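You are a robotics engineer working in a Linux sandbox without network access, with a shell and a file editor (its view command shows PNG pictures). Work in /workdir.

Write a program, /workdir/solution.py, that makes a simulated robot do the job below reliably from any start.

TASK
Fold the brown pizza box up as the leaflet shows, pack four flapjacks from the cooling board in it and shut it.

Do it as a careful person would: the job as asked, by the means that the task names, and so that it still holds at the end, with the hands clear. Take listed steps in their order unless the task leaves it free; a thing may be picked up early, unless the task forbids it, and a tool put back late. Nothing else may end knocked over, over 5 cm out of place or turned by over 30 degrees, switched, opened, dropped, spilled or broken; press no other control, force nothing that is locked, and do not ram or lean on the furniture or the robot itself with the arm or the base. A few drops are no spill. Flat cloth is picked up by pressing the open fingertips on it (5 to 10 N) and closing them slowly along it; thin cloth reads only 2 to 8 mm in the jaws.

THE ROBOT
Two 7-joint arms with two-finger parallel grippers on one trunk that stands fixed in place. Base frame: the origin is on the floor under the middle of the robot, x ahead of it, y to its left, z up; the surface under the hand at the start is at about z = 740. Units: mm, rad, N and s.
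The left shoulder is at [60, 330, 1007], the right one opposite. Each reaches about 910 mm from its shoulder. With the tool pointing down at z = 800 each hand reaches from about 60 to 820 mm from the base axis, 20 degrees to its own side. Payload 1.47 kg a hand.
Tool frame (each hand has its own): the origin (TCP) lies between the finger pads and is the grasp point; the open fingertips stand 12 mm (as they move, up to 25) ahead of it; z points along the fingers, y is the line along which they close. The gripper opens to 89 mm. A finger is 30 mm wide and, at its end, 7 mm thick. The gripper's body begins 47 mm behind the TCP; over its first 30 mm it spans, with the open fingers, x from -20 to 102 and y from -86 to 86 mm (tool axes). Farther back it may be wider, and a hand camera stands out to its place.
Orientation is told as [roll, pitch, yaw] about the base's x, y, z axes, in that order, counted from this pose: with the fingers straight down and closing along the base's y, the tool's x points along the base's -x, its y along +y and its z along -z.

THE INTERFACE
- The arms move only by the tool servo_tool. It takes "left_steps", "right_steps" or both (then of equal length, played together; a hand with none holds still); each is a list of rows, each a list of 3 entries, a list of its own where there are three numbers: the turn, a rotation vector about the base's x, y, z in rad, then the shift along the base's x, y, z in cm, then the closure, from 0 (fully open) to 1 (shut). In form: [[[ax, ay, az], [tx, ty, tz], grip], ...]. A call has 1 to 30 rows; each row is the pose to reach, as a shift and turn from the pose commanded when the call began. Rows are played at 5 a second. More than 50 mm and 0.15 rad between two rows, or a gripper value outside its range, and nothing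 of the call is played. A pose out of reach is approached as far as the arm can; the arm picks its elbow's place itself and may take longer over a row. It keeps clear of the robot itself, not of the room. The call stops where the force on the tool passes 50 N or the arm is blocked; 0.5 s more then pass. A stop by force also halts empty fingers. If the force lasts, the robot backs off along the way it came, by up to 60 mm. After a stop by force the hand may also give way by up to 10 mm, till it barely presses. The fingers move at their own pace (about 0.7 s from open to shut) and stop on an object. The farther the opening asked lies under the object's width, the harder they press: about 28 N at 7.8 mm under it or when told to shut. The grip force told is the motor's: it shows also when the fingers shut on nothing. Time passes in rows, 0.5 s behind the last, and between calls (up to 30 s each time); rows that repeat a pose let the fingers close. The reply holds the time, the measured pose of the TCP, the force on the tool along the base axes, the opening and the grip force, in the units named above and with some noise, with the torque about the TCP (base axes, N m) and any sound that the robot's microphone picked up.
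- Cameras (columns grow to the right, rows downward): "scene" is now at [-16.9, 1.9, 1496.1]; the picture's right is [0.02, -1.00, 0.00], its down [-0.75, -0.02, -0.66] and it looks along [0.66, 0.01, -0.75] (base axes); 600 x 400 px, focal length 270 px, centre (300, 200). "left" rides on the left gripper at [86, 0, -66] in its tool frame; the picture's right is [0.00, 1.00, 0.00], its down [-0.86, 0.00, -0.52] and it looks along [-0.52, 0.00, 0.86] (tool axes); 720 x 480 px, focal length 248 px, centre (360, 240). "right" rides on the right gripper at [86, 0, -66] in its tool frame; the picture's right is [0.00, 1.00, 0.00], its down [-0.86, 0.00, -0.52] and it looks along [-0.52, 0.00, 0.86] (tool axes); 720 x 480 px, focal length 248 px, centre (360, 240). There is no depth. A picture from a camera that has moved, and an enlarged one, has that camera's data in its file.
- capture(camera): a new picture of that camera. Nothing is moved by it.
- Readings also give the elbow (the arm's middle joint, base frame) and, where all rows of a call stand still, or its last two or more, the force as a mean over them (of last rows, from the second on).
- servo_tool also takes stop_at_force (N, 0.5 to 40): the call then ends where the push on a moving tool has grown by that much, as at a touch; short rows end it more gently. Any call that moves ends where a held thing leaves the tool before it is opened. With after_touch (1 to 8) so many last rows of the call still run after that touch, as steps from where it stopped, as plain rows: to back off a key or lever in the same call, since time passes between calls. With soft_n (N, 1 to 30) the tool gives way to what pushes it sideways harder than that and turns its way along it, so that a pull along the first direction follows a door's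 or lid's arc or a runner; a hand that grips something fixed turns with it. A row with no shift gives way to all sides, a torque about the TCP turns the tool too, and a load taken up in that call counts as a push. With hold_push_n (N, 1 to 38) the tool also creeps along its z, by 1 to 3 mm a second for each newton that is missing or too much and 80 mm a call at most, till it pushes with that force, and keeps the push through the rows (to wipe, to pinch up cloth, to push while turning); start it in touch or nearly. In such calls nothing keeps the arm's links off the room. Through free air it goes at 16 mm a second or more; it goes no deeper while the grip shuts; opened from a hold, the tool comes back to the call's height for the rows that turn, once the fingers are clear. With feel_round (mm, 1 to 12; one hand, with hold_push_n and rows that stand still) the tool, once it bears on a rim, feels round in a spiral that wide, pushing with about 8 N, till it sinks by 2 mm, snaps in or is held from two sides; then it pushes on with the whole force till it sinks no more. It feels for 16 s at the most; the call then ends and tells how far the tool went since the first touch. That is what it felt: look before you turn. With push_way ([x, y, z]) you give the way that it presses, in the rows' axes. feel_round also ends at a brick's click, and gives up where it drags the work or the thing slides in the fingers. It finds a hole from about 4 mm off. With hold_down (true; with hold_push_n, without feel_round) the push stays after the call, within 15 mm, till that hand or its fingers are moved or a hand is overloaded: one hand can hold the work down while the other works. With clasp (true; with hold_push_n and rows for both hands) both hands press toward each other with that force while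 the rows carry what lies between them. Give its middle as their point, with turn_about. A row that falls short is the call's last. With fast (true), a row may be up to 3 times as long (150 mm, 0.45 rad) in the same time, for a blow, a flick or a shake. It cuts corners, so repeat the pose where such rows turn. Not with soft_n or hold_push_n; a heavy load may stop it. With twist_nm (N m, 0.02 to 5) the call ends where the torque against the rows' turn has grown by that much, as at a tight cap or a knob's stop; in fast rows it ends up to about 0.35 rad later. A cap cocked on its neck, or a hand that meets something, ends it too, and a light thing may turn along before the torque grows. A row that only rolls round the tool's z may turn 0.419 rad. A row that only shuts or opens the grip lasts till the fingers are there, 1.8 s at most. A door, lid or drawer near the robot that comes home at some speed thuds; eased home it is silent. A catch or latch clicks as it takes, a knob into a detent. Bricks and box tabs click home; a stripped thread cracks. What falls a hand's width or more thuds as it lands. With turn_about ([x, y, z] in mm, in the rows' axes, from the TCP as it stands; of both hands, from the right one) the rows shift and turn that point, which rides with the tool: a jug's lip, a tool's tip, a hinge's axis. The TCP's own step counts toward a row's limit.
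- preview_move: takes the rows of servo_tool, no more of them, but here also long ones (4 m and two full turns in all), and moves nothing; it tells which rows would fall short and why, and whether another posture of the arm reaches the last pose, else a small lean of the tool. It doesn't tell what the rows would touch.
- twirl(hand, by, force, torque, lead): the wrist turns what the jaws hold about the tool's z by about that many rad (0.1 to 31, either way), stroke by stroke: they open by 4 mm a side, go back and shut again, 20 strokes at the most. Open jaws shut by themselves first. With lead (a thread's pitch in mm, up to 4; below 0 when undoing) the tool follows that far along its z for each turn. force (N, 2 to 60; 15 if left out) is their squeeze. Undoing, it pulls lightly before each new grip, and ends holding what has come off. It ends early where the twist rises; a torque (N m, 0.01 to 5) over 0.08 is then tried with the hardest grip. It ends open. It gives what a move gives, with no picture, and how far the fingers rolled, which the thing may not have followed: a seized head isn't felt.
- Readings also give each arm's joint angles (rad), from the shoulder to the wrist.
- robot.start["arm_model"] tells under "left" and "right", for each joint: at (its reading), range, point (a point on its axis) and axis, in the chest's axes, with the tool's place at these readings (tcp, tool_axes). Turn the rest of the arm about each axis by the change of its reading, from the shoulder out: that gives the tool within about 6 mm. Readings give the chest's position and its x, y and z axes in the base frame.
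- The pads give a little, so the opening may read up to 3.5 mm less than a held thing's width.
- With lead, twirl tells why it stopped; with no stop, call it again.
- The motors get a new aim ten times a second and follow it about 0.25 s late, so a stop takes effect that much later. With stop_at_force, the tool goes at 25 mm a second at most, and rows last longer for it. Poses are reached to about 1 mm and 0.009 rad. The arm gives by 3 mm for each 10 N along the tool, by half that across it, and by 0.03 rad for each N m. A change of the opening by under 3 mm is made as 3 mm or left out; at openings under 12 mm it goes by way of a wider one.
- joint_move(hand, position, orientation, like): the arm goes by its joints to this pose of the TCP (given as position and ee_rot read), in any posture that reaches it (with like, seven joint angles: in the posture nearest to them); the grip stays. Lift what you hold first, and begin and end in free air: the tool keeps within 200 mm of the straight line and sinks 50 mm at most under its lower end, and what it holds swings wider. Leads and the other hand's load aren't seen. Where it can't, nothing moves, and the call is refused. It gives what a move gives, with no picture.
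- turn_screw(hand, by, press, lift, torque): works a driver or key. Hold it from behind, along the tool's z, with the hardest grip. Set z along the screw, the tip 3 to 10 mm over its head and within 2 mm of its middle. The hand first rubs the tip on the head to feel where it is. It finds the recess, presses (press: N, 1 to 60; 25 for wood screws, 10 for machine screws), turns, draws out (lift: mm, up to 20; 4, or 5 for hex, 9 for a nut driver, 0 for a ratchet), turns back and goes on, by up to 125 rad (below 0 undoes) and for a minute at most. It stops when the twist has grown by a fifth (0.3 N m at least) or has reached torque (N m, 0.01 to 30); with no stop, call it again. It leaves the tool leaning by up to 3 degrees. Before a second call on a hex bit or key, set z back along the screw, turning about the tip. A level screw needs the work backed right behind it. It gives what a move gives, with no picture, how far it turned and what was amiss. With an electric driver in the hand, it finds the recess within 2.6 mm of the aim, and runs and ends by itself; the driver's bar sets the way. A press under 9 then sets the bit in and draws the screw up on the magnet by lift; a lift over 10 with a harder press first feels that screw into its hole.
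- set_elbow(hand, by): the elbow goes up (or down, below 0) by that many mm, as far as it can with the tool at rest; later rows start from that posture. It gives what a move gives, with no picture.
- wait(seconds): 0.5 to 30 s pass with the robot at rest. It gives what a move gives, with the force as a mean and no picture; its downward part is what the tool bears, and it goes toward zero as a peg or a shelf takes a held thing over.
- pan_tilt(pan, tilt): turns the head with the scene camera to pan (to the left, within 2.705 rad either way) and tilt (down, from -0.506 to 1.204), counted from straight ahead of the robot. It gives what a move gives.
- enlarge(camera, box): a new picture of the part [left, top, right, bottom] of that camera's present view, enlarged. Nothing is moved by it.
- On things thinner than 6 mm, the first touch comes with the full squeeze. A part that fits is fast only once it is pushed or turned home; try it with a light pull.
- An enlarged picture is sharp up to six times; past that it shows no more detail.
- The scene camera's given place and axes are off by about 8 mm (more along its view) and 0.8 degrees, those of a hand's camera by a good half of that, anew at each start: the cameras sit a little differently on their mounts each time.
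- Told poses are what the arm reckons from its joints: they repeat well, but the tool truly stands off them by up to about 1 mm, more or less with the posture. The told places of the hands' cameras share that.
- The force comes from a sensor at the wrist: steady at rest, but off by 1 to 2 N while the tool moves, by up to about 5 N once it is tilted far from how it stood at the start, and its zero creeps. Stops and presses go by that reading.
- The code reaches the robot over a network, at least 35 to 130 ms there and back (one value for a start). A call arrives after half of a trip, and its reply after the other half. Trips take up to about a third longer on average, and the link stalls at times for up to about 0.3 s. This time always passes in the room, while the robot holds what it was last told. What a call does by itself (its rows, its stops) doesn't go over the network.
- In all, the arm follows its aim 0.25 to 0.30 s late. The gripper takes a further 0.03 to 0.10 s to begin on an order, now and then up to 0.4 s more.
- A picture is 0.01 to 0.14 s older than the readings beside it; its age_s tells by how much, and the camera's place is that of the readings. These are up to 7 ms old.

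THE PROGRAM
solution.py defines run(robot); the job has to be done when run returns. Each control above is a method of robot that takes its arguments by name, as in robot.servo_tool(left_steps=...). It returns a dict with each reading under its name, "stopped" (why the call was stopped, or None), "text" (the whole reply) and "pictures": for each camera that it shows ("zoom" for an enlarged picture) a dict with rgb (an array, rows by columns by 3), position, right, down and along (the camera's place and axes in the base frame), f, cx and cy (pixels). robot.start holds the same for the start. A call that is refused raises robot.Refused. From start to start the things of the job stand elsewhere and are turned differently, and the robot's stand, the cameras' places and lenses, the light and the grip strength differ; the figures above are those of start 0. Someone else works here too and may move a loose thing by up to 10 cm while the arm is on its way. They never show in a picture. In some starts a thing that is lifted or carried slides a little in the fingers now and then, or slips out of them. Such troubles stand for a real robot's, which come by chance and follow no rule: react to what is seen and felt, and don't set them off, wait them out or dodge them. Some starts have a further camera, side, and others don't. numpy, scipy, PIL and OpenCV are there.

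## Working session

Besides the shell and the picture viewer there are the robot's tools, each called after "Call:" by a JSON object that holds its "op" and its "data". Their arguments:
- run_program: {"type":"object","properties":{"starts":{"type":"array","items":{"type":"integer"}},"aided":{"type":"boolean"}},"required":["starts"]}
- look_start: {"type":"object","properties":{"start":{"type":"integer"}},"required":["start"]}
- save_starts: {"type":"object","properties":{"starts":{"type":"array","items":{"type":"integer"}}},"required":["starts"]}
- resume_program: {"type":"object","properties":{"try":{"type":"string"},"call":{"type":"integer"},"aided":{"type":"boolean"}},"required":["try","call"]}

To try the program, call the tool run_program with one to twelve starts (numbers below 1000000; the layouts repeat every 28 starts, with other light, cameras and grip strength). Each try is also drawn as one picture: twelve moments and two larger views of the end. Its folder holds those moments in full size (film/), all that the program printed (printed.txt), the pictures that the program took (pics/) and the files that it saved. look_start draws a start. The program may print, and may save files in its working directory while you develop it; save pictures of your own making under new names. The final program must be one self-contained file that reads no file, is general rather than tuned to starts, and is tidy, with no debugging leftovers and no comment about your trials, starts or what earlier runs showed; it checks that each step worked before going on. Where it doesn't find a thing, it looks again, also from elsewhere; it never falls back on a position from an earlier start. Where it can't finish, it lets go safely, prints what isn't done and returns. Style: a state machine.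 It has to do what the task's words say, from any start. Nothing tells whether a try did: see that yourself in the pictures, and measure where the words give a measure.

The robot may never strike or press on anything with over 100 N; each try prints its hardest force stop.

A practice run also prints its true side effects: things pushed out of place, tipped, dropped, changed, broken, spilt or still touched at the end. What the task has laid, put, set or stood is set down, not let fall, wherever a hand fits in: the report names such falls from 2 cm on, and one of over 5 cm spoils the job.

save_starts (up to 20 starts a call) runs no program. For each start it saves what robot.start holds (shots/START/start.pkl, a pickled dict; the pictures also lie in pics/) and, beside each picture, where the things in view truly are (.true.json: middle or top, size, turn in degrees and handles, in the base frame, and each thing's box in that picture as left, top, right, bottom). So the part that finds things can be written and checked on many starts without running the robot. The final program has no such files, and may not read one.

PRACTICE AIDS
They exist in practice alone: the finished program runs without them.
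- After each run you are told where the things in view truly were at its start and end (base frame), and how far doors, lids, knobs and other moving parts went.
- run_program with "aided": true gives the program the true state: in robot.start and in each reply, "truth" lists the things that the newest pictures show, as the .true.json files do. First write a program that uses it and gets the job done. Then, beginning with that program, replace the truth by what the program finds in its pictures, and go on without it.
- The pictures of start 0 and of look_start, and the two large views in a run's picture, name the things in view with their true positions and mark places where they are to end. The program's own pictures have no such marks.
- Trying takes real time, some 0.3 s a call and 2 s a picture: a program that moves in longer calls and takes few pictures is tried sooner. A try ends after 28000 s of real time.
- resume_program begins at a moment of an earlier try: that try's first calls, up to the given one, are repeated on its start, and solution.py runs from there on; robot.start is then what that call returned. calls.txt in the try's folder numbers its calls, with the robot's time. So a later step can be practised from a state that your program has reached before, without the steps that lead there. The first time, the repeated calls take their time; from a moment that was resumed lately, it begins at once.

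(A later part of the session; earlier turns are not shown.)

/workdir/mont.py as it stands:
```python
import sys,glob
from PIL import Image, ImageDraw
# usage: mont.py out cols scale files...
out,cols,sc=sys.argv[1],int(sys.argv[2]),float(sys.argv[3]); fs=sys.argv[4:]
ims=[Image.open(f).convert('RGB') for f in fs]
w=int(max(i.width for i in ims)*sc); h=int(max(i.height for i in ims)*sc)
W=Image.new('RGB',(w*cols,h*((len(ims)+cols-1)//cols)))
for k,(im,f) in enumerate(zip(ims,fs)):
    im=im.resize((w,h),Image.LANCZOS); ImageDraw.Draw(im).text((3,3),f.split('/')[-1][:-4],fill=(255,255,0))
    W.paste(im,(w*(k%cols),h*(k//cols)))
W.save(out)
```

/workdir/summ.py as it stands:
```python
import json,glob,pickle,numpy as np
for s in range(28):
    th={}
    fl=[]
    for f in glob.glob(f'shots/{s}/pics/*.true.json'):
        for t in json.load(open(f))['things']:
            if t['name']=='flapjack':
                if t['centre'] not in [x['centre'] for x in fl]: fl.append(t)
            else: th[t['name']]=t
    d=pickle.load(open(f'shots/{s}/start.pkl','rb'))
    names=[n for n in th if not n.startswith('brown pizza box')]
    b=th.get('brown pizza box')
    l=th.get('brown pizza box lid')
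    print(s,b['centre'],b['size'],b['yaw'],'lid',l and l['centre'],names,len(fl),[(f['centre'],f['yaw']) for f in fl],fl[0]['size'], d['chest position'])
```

```bash
cd /workdir; cat dev/steps.py; echo ------; cat dev/e6.py; echo ------; cat dev/e8.py; cat lg.sh mk.sh last.sh
```

```text
def rad(d): return math.radians(d)
def look(b, k=75, tag=''):
    t = b.parts['box']; c = b.scene
    u = proj(c, V(*t['centre']) + V(0, 0, 20))
    r = b.r.enlarge(camera='scene', box=[float(x) for x in (u[0] - k, u[1] - k / 1.5, u[0] + k, u[1] + k / 1.5)]); b.note(r); t = b.parts['box']
    print('   ', tag, ', '.join(f"{x['name'][16:]}={x['now']:.0f}" for x in r['truth'] if 'now' in x), '|', t['centre'], t['yaw'], t['tilt'])
    b.B, b.RB = boxframe(b)
def peek(b, cam, tag=''):
    r = b.r.capture(camera=cam); b.note(r); t = b.parts['box']
    print('   ', tag, ', '.join(f"{x['name'][16:]}={x['now']:.0f}" for x in r['truth'] if 'now' in x), '|', t['centre'], t['yaw'], t['tilt'])
    b.B, b.RB = boxframe(b)
def begin(robot):
    b = Bot(robot); b.scene = b.cap('scene'); b.B, b.RB = boxframe(b); return b
def tip(p, R, w=0): return p - R @ V(0, 0, reach(w))
def sh(b, t, h):
    o = 'left' if h == 'right' else 'right'
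    p, R = b.meas(h); q = b.RB.T @ (p + R @ V(0, 0, reach(b.last[h + '_width'])) - b.B(0, 0, 0))
    print(t, 't=%.0f' % b.last['time_s'], 'tip', q, 'w', b.last[h + '_width'], 'F', b.RB.T @ b.F(h), 'other', b.RB.T @ b.F(o))
def press(b, h, x, y, R, w, n, z=3):
    B = b.B
    b.go(**{h: [(tip(B(x, y, 70), R, w), R, gw(w)), (tip(B(x, y, z + 8), R, w), R, gw(w))]})
    b.go(**{h: [(None,)] * 8}, hold_push_n=n, hold_down=True, push_way=[0, 0, -1])
    F = b.F(h) * V(1, 1, 0)
    b.go(**{h: [(b.cmd[h][0] + F * 0.3,)] * 3}, hold_push_n=n, hold_down=True, push_way=[0, 0, -1]); sh(b, 'hold', h)
def up(b, h, dz=70):
    b.go(**{h: [(b.meas(h)[0] + V(0, 0, dz),)]})
def side(b, s):
    B, RB = b.B, b.RB
    R = RB @ tool(90, 90 - 90 * s, 4); W = 70
    sd = s * np.sign((RB.T @ R)[0, 1])
    f = lambda x, z: fing(B(s * x, 35, z), R, W, sd)
    b.go(right=[(f(137, 70), R, gw(W)), (f(137, 7), R, gw(W))])
    b.go(right=[(f(136, -5),)], v=2, stop_at_force=3)
    z0 = b.meas('right')[0][2] - f(0, 0)[2]; print('z0', z0)
    b.go(right=[(f(132, z0 - 1),), (f(118, z0 - 1),)], v=2); sh(b, 'preload', 'right')
    P = []
    for th, pre in ((5, 12), (10, 12), (15, 12), (20, 12), (25, 12), (30, 11), (40, 9), (50, 7), (60, 5)):
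        t = rad(th)
        P.append((f(81.5 + (48.5 - pre) * math.cos(t) - 1.5 * math.sin(t), z0 - 1 + (48.5 - pre + 4) * math.sin(t) + 1 * min(1, th / 10)),))
    b.go(right=P[:5], v=2); sh(b, 'lift25', 'right')
    b.go(right=P[5:], v=3); sh(b, 'lift60', 'right'); peek(b, 'right')
    P = [(f(83, z0 + 36),)]
    for th in (105, 120, 134):
        t = rad(th)
        P.append((f(81.5 + 36 * math.cos(t) + 1.5 * math.sin(t), z0 + 1.5 + 36 * math.sin(t) - 1.5 * math.cos(t)),))
    b.go(right=P + [P[-1]] * 18, v=5); sh(b, 'over', 'right'); peek(b, 'right')
    b.go(right=[(f(75, 60),), (f(90, 75),)], v=10); peek(b, 'right')
def ear(b, h, s, e, end=140):
    B, RB = b.B, b.RB
    R = RB @ tool(90)
    def f(a, r=40, z=9):
        t = rad(a); d = V(-math.sin(t), math.cos(t)); n = V(math.cos(t), math.sin(t))
        half = 13.5 * abs(n[0]) + 15 * abs(n[1]) + 1.5
        q = V(83.5, 73) + d * r + n * half
        return tip(B(s * q[0], e * q[1], z), R)
    b.go(**{h: [(f(-30, z=75), R, 1), (f(-30), R, 1)]})
    b.go(**{h: [(f(a),) for a in range(-15, 91, 15)]}, v=8); sh(b, 'ear90', h); peek(b, h)
    b.go(**{h: [(f(a),) for a in np.linspace(100, end, 4)] + [(f(end),)] * 15}, v=8); sh(b, 'ear', h); peek(b, h)
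    b.go(**{h: [(f(end - 15) + V(0, 0, 5),), (f(end - 15, z=75),)]}, v=25); peek(b, h)
def lift(b, h, f, n, L, z0, force, angles, v=3):
    """f(u,z): TCP for pad edge at distance u from crease; n outward unit vector (world). returns u of the edge"""
    u = L - 8
    b.go(**{h: [(f(L + 4, z0 - 0.7),), (f(u, z0 - 0.7),)] + [(None,)]}, v=3)
    for k in range(3):
        F = b.F(h) @ n
        if F > force - 1.5: break
        u -= min(6, (force - F) / 1.1)
        b.go(**{h: [(f(u, z0 - 0.7),)] * 2}, v=3)
    sh(b, 'preload u=%.1f' % u, h)
    return u
def side2(b, s, force, stages):
    B, RB = b.B, b.RB
    R = RB @ tool(90, 90 - 90 * s, 3); W = 70
    sd = s * np.sign((RB.T @ R)[0, 1]); n = RB @ V(s, 0, 0)
    f = lambda u, z: fing(B(s * (81.5 + u), 35, z), R, W, sd)
    b.go(right=[(f(56, 70), R, gw(W)), (f(56, 7), R, gw(W))])
    b.go(right=[(f(56, -5),)], v=2, stop_at_force=3)
    z0 = b.meas('right')[0][2] - f(0, 0)[2]; print('z0', z0)
    for top in stages:
        u = lift(b, 'right', f, n, 48.5, z0, force, None)
        P = [(f(u * math.cos(rad(t)), z0 + u * math.sin(rad(t))),) for t in np.arange(8, top + 1, 8)]
        b.go(right=P + [P[-1]], v=6); sh(b, 'lift%d' % top, 'right'); peek(b, 'right')
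        b.go(right=[(f(56, z0 + u * math.sin(rad(top))),), (f(56, z0 + 1),)], v=10); peek(b, 'right')
def release(b, h, dz=40):
    w = b.last[h + '_width']
    b.go(**{h: [(b.meas(h)[0] + V(0, 0, dz), None, gw(w + 6) if w > 5 else 1)]}, v=15)
def edgelift(b, h, f, n, L, force=12, top=50, z0=None):
    """f(u,z): TCP for the pad's lower edge at u from the crease. Returns (z0, shift of the edge from nominal)."""
    b.go(**{h: [(f(L + 8, 70), f.R, 0), (f(L + 8, 6), f.R, 0)]})
    b.go(**{h: [(f(L + 8, -5),)]}, v=2, stop_at_force=3)
    z0 = b.meas(h)[0][2] - f(0, 0)[2]; print('z0', z0)
    F0 = b.F(h)
    u = L - 8
    b.go(**{h: [(f(L + 4, z0 - 0.5),), (f(u, z0 - 0.5),), (f(u, z0 + 3),), (None,)]}, v=4)
    for k in range(3):
        F = (b.F(h) - F0) @ n; sh(b, 'preload u=%.1f' % u, h)
        if F > force - 1.5: break
        u -= min(6, (force - F) / 1.1)
        b.go(**{h: [(f(u, z0 + 3),)] * 2}, v=3)
    pre = L - u
    P = []
    for t in np.arange(10, top + 1, 10):
        k = np.interp(t, [30, 60], [1, 0.6]); t = rad(t)
        P.append((f((L - pre * k) * math.cos(t), z0 + (L - pre * k) * math.sin(t)),))
    b.go(**{h: P + [P[-1]]}, v=5); sh(b, 'lifted', h)
    return z0
def side(b, s):
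    B, RB = b.B, b.RB
    R = RB @ tool(90, 90 - 90 * s, 3); W = 88.8
    sd = s * np.sign((RB.T @ R)[0, 1]); n = RB @ V(s, 0, 0)
    f = lambda u, z: fing(B(s * (81.5 + u), 35, z), R, W, sd); f.R = R
    z0 = edgelift(b, 'right', f, n, 48.5)
    peek(b, 'right'); B, RB = b.B, b.RB
    P = [(f(14, z0 + 35),), (f(1.5, z0 + 36),)]
    for th in (105, 120, 134):
        t = rad(th)
        P.append((f(36 * math.cos(t) + 1.5 * math.sin(t), z0 + 1.5 + 36 * math.sin(t) - 1.5 * math.cos(t)),))
    b.go(right=P + [P[-1]] * 18, v=6); sh(b, 'over', 'right'); peek(b, 'right')
    b.go(right=[(f(-5, 60),), (f(10, 75),)], v=15); peek(b, 'right')
def edgelift(b, h, f, n, L, force=12):
    """f(u,z): TCP for the pad's lower edge at u from the crease."""
    b.go(**{h: [(f(L + 8, 70), f.R, 0), (f(L + 8, 6), f.R, 0)]})
    b.go(**{h: [(f(L + 8, -5),)]}, v=2, stop_at_force=3)
    z0 = b.meas(h)[0][2] - f(0, 0)[2]; print('z0', z0)
    F0 = b.F(h)
    u = L - 10
    b.go(**{h: [(f(L + 4, z0 - 0.5),), (f(u, z0 - 0.5),), (f(u, z0 + 3),), (None,)]}, v=4)
    F = (b.F(h) - F0) @ n; sh(b, 'preload u=%.1f' % u, h)
    u -= np.clip((force - F) / 1.1, -2, 6)
    pre = L - u
    P = [(f(u, z0 + 3),)] + [(f(u * math.cos(rad(t)), z0 + u * math.sin(rad(t))),) for t in (10, 20, 30, 38)]
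    b.go(**{h: P + [P[-1]] * 4}, v=5); sh(b, 'cracked', h)
    b.go(**{h: [(f(L + 6, z0 + 20),), (f(L + 6, z0 + 1.5),)]}, v=12); peek(b, h)
    P = [(f(L - pre + 4, z0 + 2),)] + [(f(L * math.cos(rad(t)) - pre + 4, z0 + 2 + L * (math.sin(rad(t)) - 0.17)),) for t in (20, 30, 40, 50)]
    b.go(**{h: P + [P[-1]]}, v=6); sh(b, 'lifted', h)
    return z0
def side(b, s):
    B, RB = b.B, b.RB
    R = RB @ tool(90, 90 - 90 * s, 3); W = 88.8
    sd = s * np.sign((RB.T @ R)[0, 1]); n = RB @ V(s, 0, 0)
    f = lambda u, z: fing(B(s * (81.5 + u), 35, z), R, W, sd); f.R = R
    z0 = edgelift(b, 'right', f, n, 48.5)
    peek(b, 'right'); B, RB = b.B, b.RB
    P = [(f(14, z0 + 33),), (f(1.5, z0 + 35),)]
    for th in (105, 120, 138):
        t = rad(th)
        P.append((f(36 * math.cos(t) + 1.5 * math.sin(t), z0 + 1.5 + 36 * math.sin(t) - 1.5 * math.cos(t)),))
    b.go(right=P + [P[-1]] * 18, v=6); sh(b, 'over', 'right'); peek(b, 'right')
    b.go(right=[(f(-5, 60),), (f(10, 75),)], v=15); peek(b, 'right')
def ear(b, h, s, e, end=140):
    B, RB = b.B, b.RB
    R = RB @ tool(90)
    def f(a, r=40, z=9, gap=0):
        t = rad(a); d = V(-math.sin(t), math.cos(t)); n = V(math.cos(t), math.sin(t))
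        half = 13.5 * abs(n[0]) + 15 * abs(n[1]) + 1.5 + gap
        q = V(83.5, 73) + d * r + n * half
        return tip(B(s * q[0], e * q[1], z), R)
    b.go(**{h: [(f(-45, z=75), R, 1), (f(-45), R, 1)]})
    b.go(**{h: [(f(a),) for a in np.linspace(-15, end, 11)] + [(f(end),)] * 15}, v=14)
    b.go(**{h: [(f(a),) for a in (end - 20, end - 40, 80, 60)] + [(f(60, z=85),)]}, v=25); peek(b, h)
def press(b, h, x, y, R, w, n, z=3, bias=(0, 0)):
    B = b.B
    b.go(**{h: [(tip(B(x, y, 70), R, w), R, gw(w)), (tip(B(x, y, z + 7), R, w), R, gw(w))]})
    kw = dict(hold_push_n=n, hold_down=True, push_way=[0, 0, -1])
    b.go(**{h: [(None,)] * 6}, **kw)
    F = b.F(h) * V(1, 1, 0) + b.RB @ V(*bias, 0)
    b.go(**{h: [(b.cmd[h][0] + F * 0.8,)] * 4}, **kw); sh(b, 'hold', h)
def edgelift(b, h, f, n, L, force=12, crack=38, top=50):
    """f(u,z): TCP for the pad's lower edge at u from the crease. Returns z0 and the shift of the crease."""
    at = lambda: ((b.meas(h)[0] - f(0, 0)) @ n, (b.meas(h)[0] - f(0, 0))[2])
    b.go(**{h: [(f(L + 8, 70), f.R, 0), (f(L + 8, 6), f.R, 0)]})
    b.go(**{h: [(f(L + 8, -5),)]}, v=2, stop_at_force=3)
    z0 = at()[1]
    F0 = b.F(h)
    u = L - force * 0.8
    b.go(**{h: [(f(L + 4, z0 - 0.5),), (f(u, z0 - 0.5),), (f(u, z0 + 3),), (None,)]}, v=4)
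    F = (b.F(h) - F0) @ n; sh(b, 'preload u=%.1f at %s' % (u, np.round(at(), 1)), h)
    u -= np.clip((force - F) / 1.1, -2, 6)
    pre = L - u
    P = [(f(u, z0 + 3),)] + [(f(u * math.cos(rad(t)), z0 + u * math.sin(rad(t))),) for t in np.linspace(10, crack, 4)]
    b.go(**{h: P + [P[-1]] * 4}, v=5); sh(b, 'cracked', h)
    ue, ze = at(); d = ue - math.sqrt(L * L - ze * ze) - 1.5 * ze / L + 3; print('shift', d)
    b.go(**{h: [(f(L + d + 6, z0 + 20),), (f(L + d + 6, z0 + 1.5),)]}, v=12); peek(b, h)
    P = [(f(L + d - 7, z0 + 2),)] + [(f(L * math.cos(rad(t)) + d - 8, z0 + 2 + L * (math.sin(rad(t)) - 0.17)),) for t in np.linspace(20, top, 4)]
    b.go(**{h: P + [P[-1]]}, v=6); sh(b, 'lifted', h)
    return z0
def press(b, h, x, y, R, w, n, z=3, bias=(0, 0)):
    B = b.B
    low = 15 * math.hypot(R[0, 2], R[1, 2])
    b.go(**{h: [(tip(B(x, y, 70), R, w), R, gw(w)), (tip(B(x, y, z + low + 3), R, w), R, gw(w))]})
    kw = dict(hold_push_n=n, hold_down=True, push_way=[0, 0, -1])
    for k in range(3):
        b.go(**{h: [(None,)] * 6}, **kw)
        if b.F(h)[2] > 0.7 * n: break
    F = b.F(h) * V(1, 1, 0) + b.RB @ V(*bias, 0)
    b.go(**{h: [(b.cmd[h][0] + F * 0.6,)] * 4}, **kw); sh(b, 'hold', h)
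def side(b, s, peak=150):
    B, RB = b.B, b.RB
    R = RB @ tool(90, 90 - 90 * s, 3); W = 88.8
    sd = s * np.sign((RB.T @ R)[0, 1]); n = RB @ V(s, 0, 0)
    f = lambda u, z: fing(B(s * (81.5 + u), 35, z), R, W, sd); f.R = R
    z0 = edgelift(b, 'right', f, n, 48.5)
    peek(b, 'right'); B, RB = b.B, b.RB
    def arc(th, r=39):
        t = rad(th); return f(r * math.cos(t) + 1.5 * math.sin(t), z0 + 1.5 + r * math.sin(t) - 1.5 * math.cos(t))
    P = [(f(14, z0 + 33),), (f(1.5, z0 + 37),)] + [(arc(t),) for t in (105, 120, 135, peak)]
    b.go(right=P + [P[-1]], v=6); sh(b, 'over', 'right'); peek(b, 'right')
    off = arc(peak - 3) - b.meas('right')[0]
    b.go(right=[(arc(peak) + off,)] * 26, v=6); sh(b, 'over', 'right'); peek(b, 'right')
    b.go(right=[(arc(120, 45),), (f(-5, 60),), (f(10, 75),)], v=15); peek(b, 'right')
def front_crease(b):
    B, RB = b.B, b.RB
    h = 'left'
    R = RB @ tool(180, -90, 3); W = 88.8
    sd = -np.sign((RB.T @ R)[1, 1]); n = RB @ V(0, -1, 0)
    f = lambda u, z: fing(B(0, -128 - u, z), R, W, sd); f.R = R
    z0 = edgelift(b, h, f, n, 49.5, force=12, crack=40, top=55)
    P = [(f(14, z0 + 35),), (f(1.5, z0 + 37),)]
    for th in (105, 120, 135):
        t = rad(th)
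        P.append((f(36 * math.cos(t) + 1.5 * math.sin(t), z0 + 4 + 36 * math.sin(t) - 1.5 * math.cos(t)),))
    b.go(left=P + [P[-1]] * 10, v=6); sh(b, 'over', h)
    b.go(left=[(f(0, z0 + 42),), (f(30, z0 + 35),), (f(30, z0 + 1),)], v=12); peek(b, h)
    return z0
def front_up(b, z0):
    B, RB = b.B, b.RB; h = 'left'
    sd = -np.sign(tool(180, -90, 3)[1, 1])
    def g(A, lam, w):
        R = RB @ tool(180, -90, lam); return fing(B(0, A[0], z0 + A[1]), R, w, sd), R, gw(w)
    arc = [g((-76.5 - 45 * math.cos(rad(t)), 2 + 45 * math.sin(rad(t))), 3, 88.8) for t in (0, 10, 20, 30, 40)]
    b.go(left=[g((-134, 1), 3, 88.8)] + arc, v=6); peek(b, h); B, RB = b.B, b.RB
    b.go(left=[g((-110, 33), 12, 88.8), g((-100, 34), 25, 88.8), g((-90, 35), 40, 88.8), g((-84, 35), 50, 88.8), (None,)], v=12); sh(b, '80', h); look(b)
def sync(b, h):
    p, R = b.meas(h); d = p - b.cmd[h][0]
    if np.linalg.norm(d) > 2: print('sync', h, d)
    b.cmd[h][0] = p
def release(b, h, dz=40):
    w = b.last[h + '_width']
    b.go(**{h: [(b.meas(h)[0] + V(0, 0, dz), None, gw(w + 6) if w > 5 else 1), (None,)]}, v=15); sync(b, h)
------
def run(robot):
    b = begin(robot)
    Rl = b.RB @ tool(-90, -90, 20)
    press(b, 'left', -15, -50, Rl, 50, 36, bias=(4, 0))
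    peek(b, 'right')
    side(b, 1)
    release(b, 'left')
    press(b, 'left', 15, -50, Rl, 50, 36, bias=(-4, 0))
    peek(b, 'right')
    side(b, -1)
    ear(b, 'right', -1, 1, 150)
    ear(b, 'right', 1, 1, 150)
    release(b, 'left', 60)
    press(b, 'left', 0, -165, b.RB @ tool(-90, -90, 30), 50, 15)
    peek(b, 'right')
    ear(b, 'right', 1, -1, 150)
    ear(b, 'right', -1, -1, 150)
    release(b, 'left', 60)
    b.go(left=[(b.B(0, -200, 150), b.RB @ tool(180))])
    press(b, 'right', 0, 30, b.RB @ tool(90, 90, 30), 50, 36, bias=(0, -3))
    peek(b, 'left')
    z0 = front_crease(b); print(z0)
    front_up(b, z0)
------
def run(robot):
    b = begin(robot)
    h = 'left'; z0 = -1.9
    front_up(b, z0)
    B, RB = b.B, b.RB
    sd = -np.sign(tool(180, -90, 3)[1, 1])
    off = np.zeros(3)
    def g(A, lam, w):
        R = RB @ tool(180, -90, lam); return fing(B(0, A[0], z0 + A[1]), R, w, sd) + off, R, gw(w)
    def roll(al, fw=85):
        k = np.interp(al, [-80, -40], [1, 0]); t = rad(al); fw = rad(fw)
        d = V(-math.cos(fw), math.sin(fw)); n = V(math.sin(fw), math.cos(fw)); O = V(-76.5, 1.5)
        P = O + d * (55 - 3 * k) + n * 6 * k + 38 * V(math.cos(t), math.sin(t)) + 1.5 * V(-math.sin(t), math.cos(t))
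        A = O + d * np.interp(al, [-70, 20], [14, 35]) - 1.5 * n; d = P - A
        return g(A, math.degrees(math.atan2(d[1], d[0])), np.linalg.norm(d))
    b.go(left=[g((-80, 35), 50, 75), g((-80, 35), 48, 60), roll(25), (None,)], v=8); sh(b, 25, h); look(b)
    for als in (((10,), (0,)), ((-10,), (-20,)), ((-30,), (-40,)), ((-50,), (-60,)), ((-70,),)):
        b.go(left=[roll(*a) for a in als] + [(None,)], v=5, w=0.08); sh(b, als[-1], h); look(b)
        if b.F(h)[2] > 25: return
        off[:] = roll(*als[-1])[0] - b.meas(h)[0]; off *= 0.7; print('off', RB.T @ off)
    b.go(left=[g((-75, 12), 0, 0)] * 6, v=5); sh(b, 'shut', h); print(b.extra()); look(b)
    off *= 0
    b.go(left=[(None, None, gw(30))] * 3 + [g((-88, 10), 0, 30), g((-88, 90), 0, 30), g((-200, 120), 0, 30)], v=25); sh(b, 'off', h); look(b)
#!/bin/bash
d=${1:-$(/workdir/last.sh)}
sed -E "s/[a-z ]+=-?0(, | )//g" $d/log.txt | cut -c1-220
#!/bin/bash
cd /workdir; cat dev/lib.py "$@" > solution.py
#!/bin/bash
ls -d /workdir/runs/* | tail -${1:-1} | head -1
```

View /workdir/pics/leaf.png

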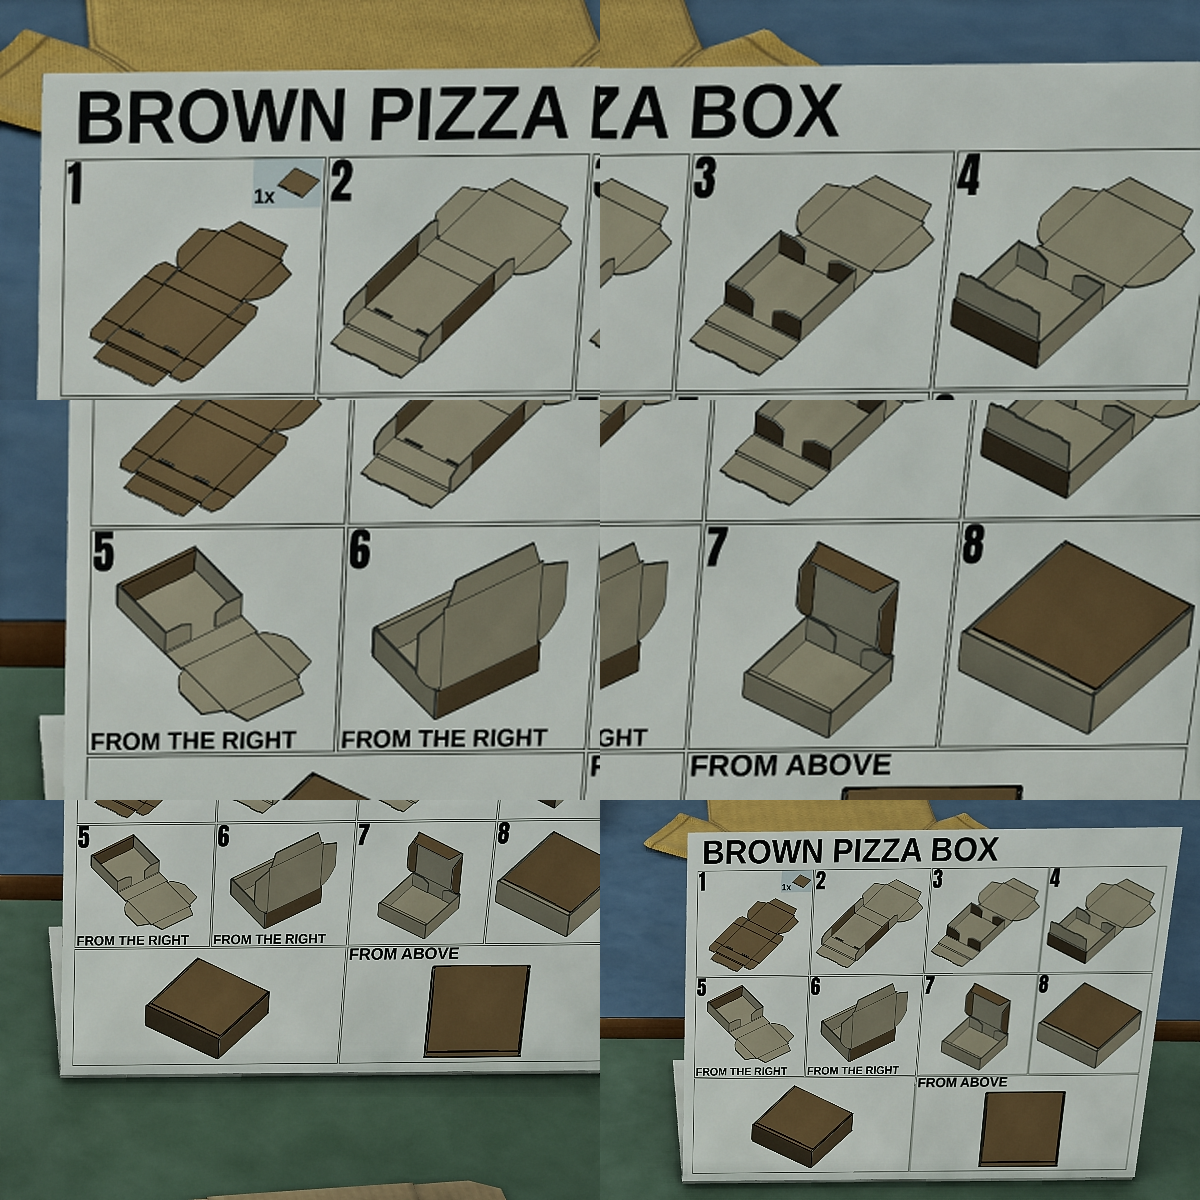

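```bash
cd /workdir; ./lg.sh; ls runs; ls $(./last.sh) $(./last.sh)/pics | head -80; python3 summ.py; nproc; cat $(./last.sh)/printed.txt | head
```

```text
     inner wall=73, front wall=38, wall top=3, left front ear=80, right front ear=81,right back ear=81, left back ear=81, right side=83, left side=81 | [587.0, -182.0, 741.0] 178.0 0
80 t=163 tip [ -1.  -56.6  68.2] w 88.9 F [-0.2 -3.2 -1.1] other [ 1.7  4.7 36.3]
     inner wall=64, wall top=2, front wall=76,right back ear=81, left back ear=81, left front ear=86, right front ear=86, right side=80, left side=79 | [587.0, -182.0, 741.0] 178.0 0
25 t=165 tip [ -0.8 -64.8  53.7] w 50.8 F [-0.8 -1.6  1. ] other [ 1.5  4.8 36.2]
     wall top=2, inner wall=70, front wall=83,left front ear=88, right back ear=81, left back ear=81, right front ear=88, right side=80, left side=78 | [587.0, -182.0, 741.0] 178.0 0
(0,) t=167 tip [ -1.1 -62.1  42.4] w 46.0 F [ 0.8 -1.2  2. ] other [ 1.   4.5 36.1]
     wall top=5, inner wall=91, front wall=83, left front ear=88,right front ear=88, right back ear=81, left back ear=81, right side=80, left side=78 | [587.0, -182.0, 741.0] 178.0 0
off [0.8 0.  0.3]
  (left) stopped in row 3 (left hand): the held thing left the tool; the commanded pose is now the measured one
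  (left) stopped in row 1 (left hand): the held thing left the tool; the commanded pose is now the measured one
(-20,) t=170 tip [  0.5 -62.4  34.9] w 39.6 F [-1.8  0.8  1.5] other [ 1.5  4.4 35.9]
     wall top=7, inner wall=104, front wall=89, left front ear=89, right front ear=89,right back ear=81, left back ear=81, right side=81, left side=81 | [587.0, -182.0, 741.0] 178.0 0
off [ 0.2 -0.1 -0.4]
(-40,) t=172 tip [  0.2 -62.9  33.2] w 32.8 F [ 1.6 -0.3 10.8] other [ 1.2  4.  35.7]
     wall top=10, inner wall=111, front wall=90, left front ear=90, right front ear=90,right back ear=81, left back ear=81, right side=82, left side=82 | [587.0, -182.0, 741.0] 178.0 0
off [-0.1 -1.8 -5.4]
(-60,) t=173 tip [  0.3 -64.5  30.1] w 28.8 F [ 4.7  0.3 21.3] other [ 1.   4.  35.4]
     wall top=18, inner wall=114, front wall=90, left front ear=90, right front ear=90,right back ear=81, left back ear=81, right side=84, left side=84 | [587.0, -182.0, 741.0] 178.0 0
off [ -0.3  -3.9 -11.7]
(-70,) t=174 tip [  0.1 -66.   26.5] w 25.5 F [ 6.2  2.1 26.9] other [ 0.8  3.9 35.2]
     wall top=26, inner wall=116, front wall=90, left front ear=90, right front ear=90,right back ear=81, left back ear=81, right side=85, left side=85 | [587.0, -182.0, 741.0] 178.0 0
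003_start0
004_start0
005_start0
006_start2
007_start15
008_start15
009_start15
010_start15
011_start15
012_start15
013_start15
014_start15
015_start0
016_start15
017_start15
018_start15
019_start15
020_start15
021_start15
022_start15
023_start15
024_start15
025_start15
026_start15
027_start15
028_start15
029_start15
030_start15
/workdir/runs/030_start15:
calls.txt
film
film.png
log.txt
pics
printed.txt
solution.py

/workdir/runs/030_start15/pics:
101_scene.json
101_scene.png
103_left.json
103_left.png
105_zoom.json
105_zoom.png
107_zoom.json
107_zoom.png
110_zoom.json
110_zoom.png
114_zoom.json
114_zoom.png
116_zoom.json
116_zoom.png
118_zoom.json
118_zoom.png
120_zoom.json
120_zoom.png
0 [599.0, -243.0, 741.0] [163.0, 153.0, 3.0] 6.0 lid [577.0, -48.0, 741.0] [] 4 [([563.0, 287.0, 759.0], -95.0), ([717.0, 285.0, 759.0], -92.0), ([485.0, 264.0, 759.0], -88.0), ([639.0, 262.0, 759.0], -85.0)] [52.0, 42.0, 18.0] [0.2, -0.2, 1006.9]
1 [607.0, -231.0, 741.0] [163.0, 153.0, 3.0] 143.0 lid [490.0, -388.0, 741.0] [] 4 [([776.0, 216.0, 759.0], 172.0), ([756.0, -15.0, 759.0], 167.0), ([747.0, 65.0, 759.0], 175.0), ([785.0, 136.0, 759.0], 165.0)] [52.0, 42.0, 18.0] [-0.2, -0.0, 1006.9]
2 [482.0, -66.0, 741.0] [163.0, 153.0, 3.0] -179.0 lid [484.0, -262.0, 741.0] [] 4 [([516.0, 267.0, 759.0], 104.0), ([596.0, 254.0, 759.0], 94.0), ([443.0, 232.0, 759.0], 97.0), ([669.0, 289.0, 759.0], 101.0)] [52.0, 42.0, 18.0] [0.1, 0.3, 1006.9]
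3 [539.0, -63.0, 741.0] [163.0, 153.0, 3.0] 169.0 lid [503.0, -256.0, 741.0] [] 4 [([728.0, 210.0, 759.0], -92.0), ([882.0, 217.0, 759.0], -89.0), ([652.0, 183.0, 759.0], -85.0), ([806.0, 189.0, 759.0], -82.0)] [52.0, 42.0, 18.0] [-0.0, 0.1, 1006.9]
4 [646.0, -124.0, 741.0] [163.0, 153.0, 3.0] 140.0 lid [521.0, -276.0, 741.0] [] 4 [([572.0, 156.0, 759.0], -98.0), ([726.0, 146.0, 759.0], -95.0), ([494.0, 137.0, 759.0], -91.0), ([648.0, 127.0, 759.0], -88.0)] [52.0, 42.0, 18.0] [0.1, -0.0, 1007.1]
5 [623.0, -276.0, 741.0] [163.0, 153.0, 3.0] 158.0 lid [548.0, -457.0, 741.0] ['cooling board'] 4 [([682.0, 68.0, 759.0], -30.0), ([785.0, 276.0, 759.0], -34.0), ([703.0, 146.0, 759.0], -36.0), ([764.0, 198.0, 759.0], -26.0)] [52.0, 42.0, 18.0] [-0.1, -0.1, 1007.0]
6 [524.0, -147.0, 741.0] [163.0, 153.0, 3.0] -168.0 lid None [] 4 [([707.0, 121.0, 759.0], -85.0), ([553.0, 125.0, 759.0], -89.0), ([630.0, 147.0, 759.0], -95.0), ([784.0, 143.0, 759.0], -93.0)] [52.0, 42.0, 18.0] [0.0, -0.2, 1007.1]
7 [474.0, -252.0, 741.0] [163.0, 153.0, 3.0] -137.0 lid None ['cooling board'] 4 [([606.0, 12.0, 759.0], 151.0), ([677.0, 148.0, 759.0], 149.0), ([691.0, 228.0, 759.0], 155.0), ([620.0, 91.0, 759.0], 159.0)] [52.0, 42.0, 18.0] [0.0, 0.0, 1007.2]
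8 [567.0, -76.0, 741.0] [163.0, 153.0, 3.0] 142.0 lid [447.0, -232.0, 741.0] ['cooling board'] 4 [([707.0, 151.0, 759.0], -134.0), ([594.0, 255.0, 759.0], -136.0), ([634.0, 185.0, 759.0], -126.0), ([521.0, 289.0, 759.0], -130.0)] [52.0, 42.0, 18.0] [0.1, -0.1, 1007.1]
9 [573.0, 17.0, 741.0] [163.0, 153.0, 3.0] -173.0 lid [597.0, -178.0, 741.0] [] 4 [([697.0, 242.0, 759.0], -115.0), ([775.0, 223.0, 759.0], -122.0), ([643.0, 302.0, 759.0], -125.0), ([565.0, 321.0, 759.0], -118.0)] [52.0, 42.0, 18.0] [-0.0, -0.1, 1007.1]
10 [537.0, -81.0, 741.0] [163.0, 153.0, 3.0] 156.0 lid [457.0, -260.0, 741.0] ['cooling board'] 4 [([480.0, 200.0, 759.0], -41.0), ([586.0, 311.0, 759.0], -38.0), ([622.0, 383.0, 759.0], -45.0), ([516.0, 272.0, 759.0], -48.0)] [52.0, 42.0, 18.0] [0.1, 0.1, 1007.0]
11 [484.0, -180.0, 741.0] [163.0, 153.0, 3.0] -138.0 lid None [] 4 [([633.0, 208.0, 759.0], 108.0), ([416.0, 124.0, 759.0], 104.0), ([565.0, 164.0, 759.0], 101.0), ([484.0, 167.0, 759.0], 111.0)] [52.0, 42.0, 18.0] [-0.1, 0.0, 1007.1]
12 [549.0, -170.0, 741.0] [163.0, 153.0, 3.0] 101.0 lid [357.0, -208.0, 741.0] ['cooling board'] 4 [([576.0, 151.0, 759.0], 177.0), ([560.0, 383.0, 759.0], -179.0), ([581.0, 305.0, 759.0], 174.0), ([554.0, 229.0, 759.0], -176.0)] [52.0, 42.0, 18.0] [0.0, 0.3, 1007.0]
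13 [634.0, -69.0, 741.0] [163.0, 153.0, 3.0] 115.0 lid [457.0, -153.0, 741.0] ['cooling board'] 4 [([577.0, 316.0, 759.0], -15.0), ([527.0, 252.0, 759.0], -25.0), ([581.0, 396.0, 759.0], -22.0), ([522.0, 172.0, 759.0], -18.0)] [52.0, 42.0, 18.0] [-0.2, 0.0, 1006.9]
14 [593.0, -144.0, 741.0] [163.0, 153.0, 3.0] -169.0 lid None ['cooling board'] 4 [([492.0, 199.0, 759.0], -35.0), ([553.0, 253.0, 759.0], -25.0), ([572.0, 331.0, 759.0], -33.0), ([473.0, 121.0, 759.0], -29.0)] [52.0, 42.0, 18.0] [-0.0, -0.1, 1007.0]
15 [583.0, -182.0, 741.0] [163.0, 153.0, 3.0] 177.0 lid [573.0, -379.0, 741.0] ['cooling board'] 4 [([599.0, 164.0, 759.0], 126.0), ([733.0, 242.0, 759.0], 123.0), ([545.0, 105.0, 759.0], 119.0), ([678.0, 182.0, 759.0], 116.0)] [52.0, 42.0, 18.0] [-0.0, 0.2, 1006.9]
16 [630.0, -126.0, 741.0] [163.0, 153.0, 3.0] 159.0 lid [559.0, -310.0, 741.0] [] 4 [([720.0, 334.0, 759.0], -173.0), ([731.0, 180.0, 759.0], -170.0), ([749.0, 259.0, 759.0], -180.0), ([761.0, 105.0, 759.0], -177.0)] [52.0, 42.0, 18.0] [0.1, 0.0, 1007.0]
17 [653.0, -151.0, 741.0] [163.0, 153.0, 3.0] 6.0 lid [633.0, 45.0, 741.0] [] 4 [([612.0, 266.0, 759.0], -100.0), ([763.0, 233.0, 759.0], -96.0), ([692.0, 273.0, 759.0], -106.0), ([843.0, 240.0, 759.0], -104.0)] [52.0, 42.0, 18.0] [0.2, -0.1, 1007.0]
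18 [620.0, 19.0, 741.0] [163.0, 153.0, 3.0] 176.0 lid [607.0, -177.0, 741.0] ['cooling board'] 4 [([803.0, 283.0, 759.0], -121.0), ([724.0, 301.0, 759.0], -114.0), ([590.0, 377.0, 759.0], -117.0), ([669.0, 360.0, 759.0], -124.0)] [52.0, 42.0, 18.0] [0.0, 0.0, 1007.0]
19 [648.0, -78.0, 741.0] [163.0, 153.0, 3.0] -168.0 lid [688.0, -270.0, 741.0] ['cooling board'] 4 [([723.0, 179.0, 759.0], -88.0), ([648.0, 208.0, 759.0], -98.0), ([801.0, 197.0, 759.0], -96.0), ([569.0, 190.0, 759.0], -92.0)] [52.0, 42.0, 18.0] [0.0, -0.1, 1006.9]
20 [647.0, -210.0, 741.0] [163.0, 153.0, 3.0] 131.0 lid [500.0, -339.0, 741.0] [] 4 [([686.0, 288.0, 759.0], 148.0), ([574.0, 85.0, 759.0], 144.0), ([662.0, 211.0, 759.0], 141.0), ([598.0, 162.0, 759.0], 151.0)] [52.0, 42.0, 18.0] [-0.1, 0.1, 1007.0]
21 [637.0, -43.0, 741.0] [163.0, 153.0, 3.0] 139.0 lid [509.0, -191.0, 741.0] [] 4 [([691.0, 245.0, 759.0], -105.0), ([628.0, 295.0, 759.0], -115.0), ([547.0, 301.0, 759.0], -108.0), ([772.0, 240.0, 759.0], -113.0)] [52.0, 42.0, 18.0] [-0.1, -0.0, 1006.9]
22 [529.0, -339.0, 741.0] [163.0, 153.0, 3.0] 158.0 lid None ['cooling board'] 4 [([640.0, 88.0, 759.0], -109.0), ([580.0, 142.0, 759.0], -119.0), ([500.0, 153.0, 759.0], -112.0), ([720.0, 78.0, 759.0], -116.0)] [52.0, 42.0, 18.0] [0.1, -0.1, 1007.1]
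23 [522.0, -46.0, 741.0] [163.0, 153.0, 3.0] 158.0 lid [450.0, -229.0, 741.0] ['cooling board'] 4 [([530.0, 231.0, 759.0], 105.0), ([682.0, 255.0, 759.0], 101.0), ([610.0, 220.0, 759.0], 95.0), ([457.0, 196.0, 759.0], 97.0)] [52.0, 42.0, 18.0] [0.0, -0.0, 1006.9]
24 [541.0, -69.0, 741.0] [163.0, 153.0, 3.0] 168.0 lid [500.0, -261.0, 741.0] [] 4 [([830.0, 349.0, 759.0], -75.0), ([763.0, 305.0, 759.0], -68.0), ([615.0, 262.0, 759.0], -71.0), ([682.0, 306.0, 759.0], -78.0)] [52.0, 42.0, 18.0] [0.1, -0.0, 1007.2]
25 [577.0, -100.0, 741.0] [163.0, 153.0, 3.0] 159.0 lid [505.0, -283.0, 741.0] ['cooling board'] 4 [([571.0, 300.0, 759.0], 87.0), ([491.0, 289.0, 759.0], 79.0), ([643.0, 264.0, 759.0], 77.0), ([723.0, 275.0, 759.0], 83.0)] [52.0, 42.0, 18.0] [-0.2, 0.0, 1006.8]
26 [531.0, -179.0, 741.0] [163.0, 153.0, 3.0] -139.0 lid None ['cooling board'] 4 [([401.0, 276.0, 759.0], 40.0), ([571.0, 118.0, 759.0], 44.0), ([502.0, 160.0, 759.0], 37.0), ([470.0, 234.0, 759.0], 47.0)] [52.0, 42.0, 18.0] [-0.1, 0.1, 1007.0]
27 [561.0, -110.0, 741.0] [163.0, 153.0, 3.0] 154.0 lid [475.0, -287.0, 741.0] ['cooling board'] 4 [([452.0, 194.0, 759.0], -16.0), ([501.0, 421.0, 759.0], -20.0), ([500.0, 340.0, 759.0], -12.0), ([453.0, 275.0, 759.0], -22.0)] [52.0, 42.0, 18.0] [-0.1, 0.1, 1006.8]
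2
```

```bash
cd /workdir; d=runs/030_start15/pics; python3 mont.py pics/m.png 3 0.7 $d/103_left.png $d/107_zoom.png $d/110_zoom.png $d/114_zoom.png $d/116_zoom.png $d/120_zoom.png; cat runs/030_start15/calls.txt | tail -25; cat $d/120_zoom.json; cat shots/15/pics/*scene.true.json | head -150
```

```text
73 145.1 s servo_tool
74 146.6 s servo_tool
75 146.7 s capture
76 149.7 s servo_tool
77 154.3 s servo_tool
78 156.8 s servo_tool
79 156.8 s capture
80 160.6 s servo_tool
81 160.7 s capture
82 163.3 s servo_tool
83 163.3 s enlarge
84 164.9 s servo_tool
85 165.0 s enlarge
86 167.3 s servo_tool
87 167.4 s enlarge
88 169.0 s servo_tool
89 169.5 s servo_tool
90 170.3 s servo_tool
91 170.3 s enlarge
92 171.5 s servo_tool
93 171.6 s enlarge
94 172.9 s servo_tool
95 173.0 s enlarge
96 174.2 s servo_tool
97 174.2 s enlarge
{"position": [-13.3, 14.9, 1507.0], "right": [0.1586, -0.9874, 0.0005], "down": [-0.6542, -0.1054, -0.7489], "along": [0.7395, 0.1184, -0.6626], "f": 1168.0, "cx": -69.6, "cy": -38.4, "age_s": 0.043}{"time_s": 0.0, "things": [{"name": "brown pizza box", "centre": [583.0, -182.0, 741.0], "size": [163.0, 153.0, 3.0], "yaw": 177.0, "tilt": 0, "foot_top_z": [740.0, 743.0], "box": [369, 243, 423, 295]}, {"name": "flapjack", "centre": [599.0, 164.0, 759.0], "size": [52.0, 42.0, 18.0], "yaw": 126.0, "tilt": 0, "foot_top_z": [750.0, 768.0], "box": [277, 237, 296, 254]}, {"name": "brown pizza box inside", "top": [583.0, -184.0, 743.0], "size": [136.0, 116.0], "yaw": 177.0}, {"name": "flapjack", "centre": [733.0, 242.0, 759.0], "size": [52.0, 42.0, 18.0], "yaw": 123.0, "tilt": 0, "foot_top_z": [750.0, 768.0], "box": [269, 208, 281, 222]}, {"name": "flapjack", "centre": [545.0, 105.0, 759.0], "size": [52.0, 42.0, 18.0], "yaw": 119.0, "tilt": 0, "foot_top_z": [750.0, 768.0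], "box": [292, 253, 312, 271]}, {"name": "flapjack", "centre": [678.0, 182.0, 759.0], "size": [52.0, 42.0, 18.0], "yaw": 116.0, "tilt": 0, "foot_top_z": [750.0, 768.0], "box": [277, 221, 294, 235]}, {"name": "cooling board", "centre": [639.0, 174.0, 745.0], "size": [130.0, 310.0, 10.0], "yaw": 120.0, "tilt": 0, "foot_top_z": [740.0, 750.0], "box": [256, 205, 322, 282]}, {"name": "brown pizza box right side", "centre": [477.0, -177.0, 741.0], "moves": "turns", "axis": [0.05, 1.0, 0.0], "pivot": [502.0, -178.0, 741.0], "now": -0.0, "shut_open": [90.0, 0.0], "box": [369, 285, 424, 310]}, {"name": "brown pizza box right back ear", "centre": [473.0, -277.0, 741.0], "handles": [[476.0, -298.0, 741.0]], "moves": "turns", "axis": [-1.0, 0.05, 0.0], "pivot": [473.0, -250.0, 741.0], "now": 0.0, "shut_open": [90.0, 0.0], "box": [422, 295, 444, 312]}, {"name": "brown pizza box right front ear", "centre": [483.0, -75.0, 741.0], "handles": [[488.0, -52.0, 741.0]], "moves": "turns", "axis": [1.0, -0.05, 0.0], "pivot": [480.0, -104.0, 741.0], "now": -0.0, "shut_open": [90.0, 0.0], "box": [349, 282, 370, 299]}, {"name": "brown pizza box back wall", "centre": [578.0, -283.0, 741.0], "moves": "turns", "axis": [-1.0, 0.05, 0.0], "pivot": [579.0, -259.0, 741.0], "now": -0.0, "shut_open": [90.0, 0.0], "box": [418, 250, 441, 298]}, {"name": "brown pizza box inner wall", "centre": [591.0, -28.0, 741.0], "handles": [[591.0, -12.0, 741.0]], "moves": "turns", "axis": [1.0, -0.05, 0.0], "pivot": [589.0, -51.0, 741.0], "now": 0.0, "shut_open": [90.0, 0.0], "box": [335, 240, 354, 281]}, {"name": "brown pizza box right lid wing", "centre": [478.0, -377.0, 741.0], "handles": [[464.0, -387.0, 741.0]], "moves": "turns", "axis": [0.05, 1.0, 0.0], "pivot": [496.0, -375.0, 741.0], "now": 0.0, "shut_open":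 [90.0, 0.0], "box": [443, 296, 492, 318]}, {"name": "brown pizza box front wall", "centre": [588.0, -82.0, 741.0], "moves": "turns", "axis": [1.0, -0.05, 0.0], "pivot": [587.0, -106.0, 741.0], "now": -0.0, "shut_open": [90.0, 0.0], "box": [352, 240, 371, 285]}, {"name": "brown pizza box wall top", "centre": [589.0, -54.0, 741.0], "moves": "turns", "axis": [1.0, -0.05, 0.0], "pivot": [589.0, -58.0, 741.0], "now": -0.0, "shut_open": [90.0, 0.0], "box": [350, 241, 356, 281]}, {"name": "brown pizza box lid", "centre": [573.0, -379.0, 741.0], "moves": "turns", "axis": [-1.0, 0.05, 0.0], "pivot": [577.0, -307.0, 741.0], "now": 0.0, "shut_open": [90.0, 0.0], "box": [434, 254, 495, 306]}]}
```

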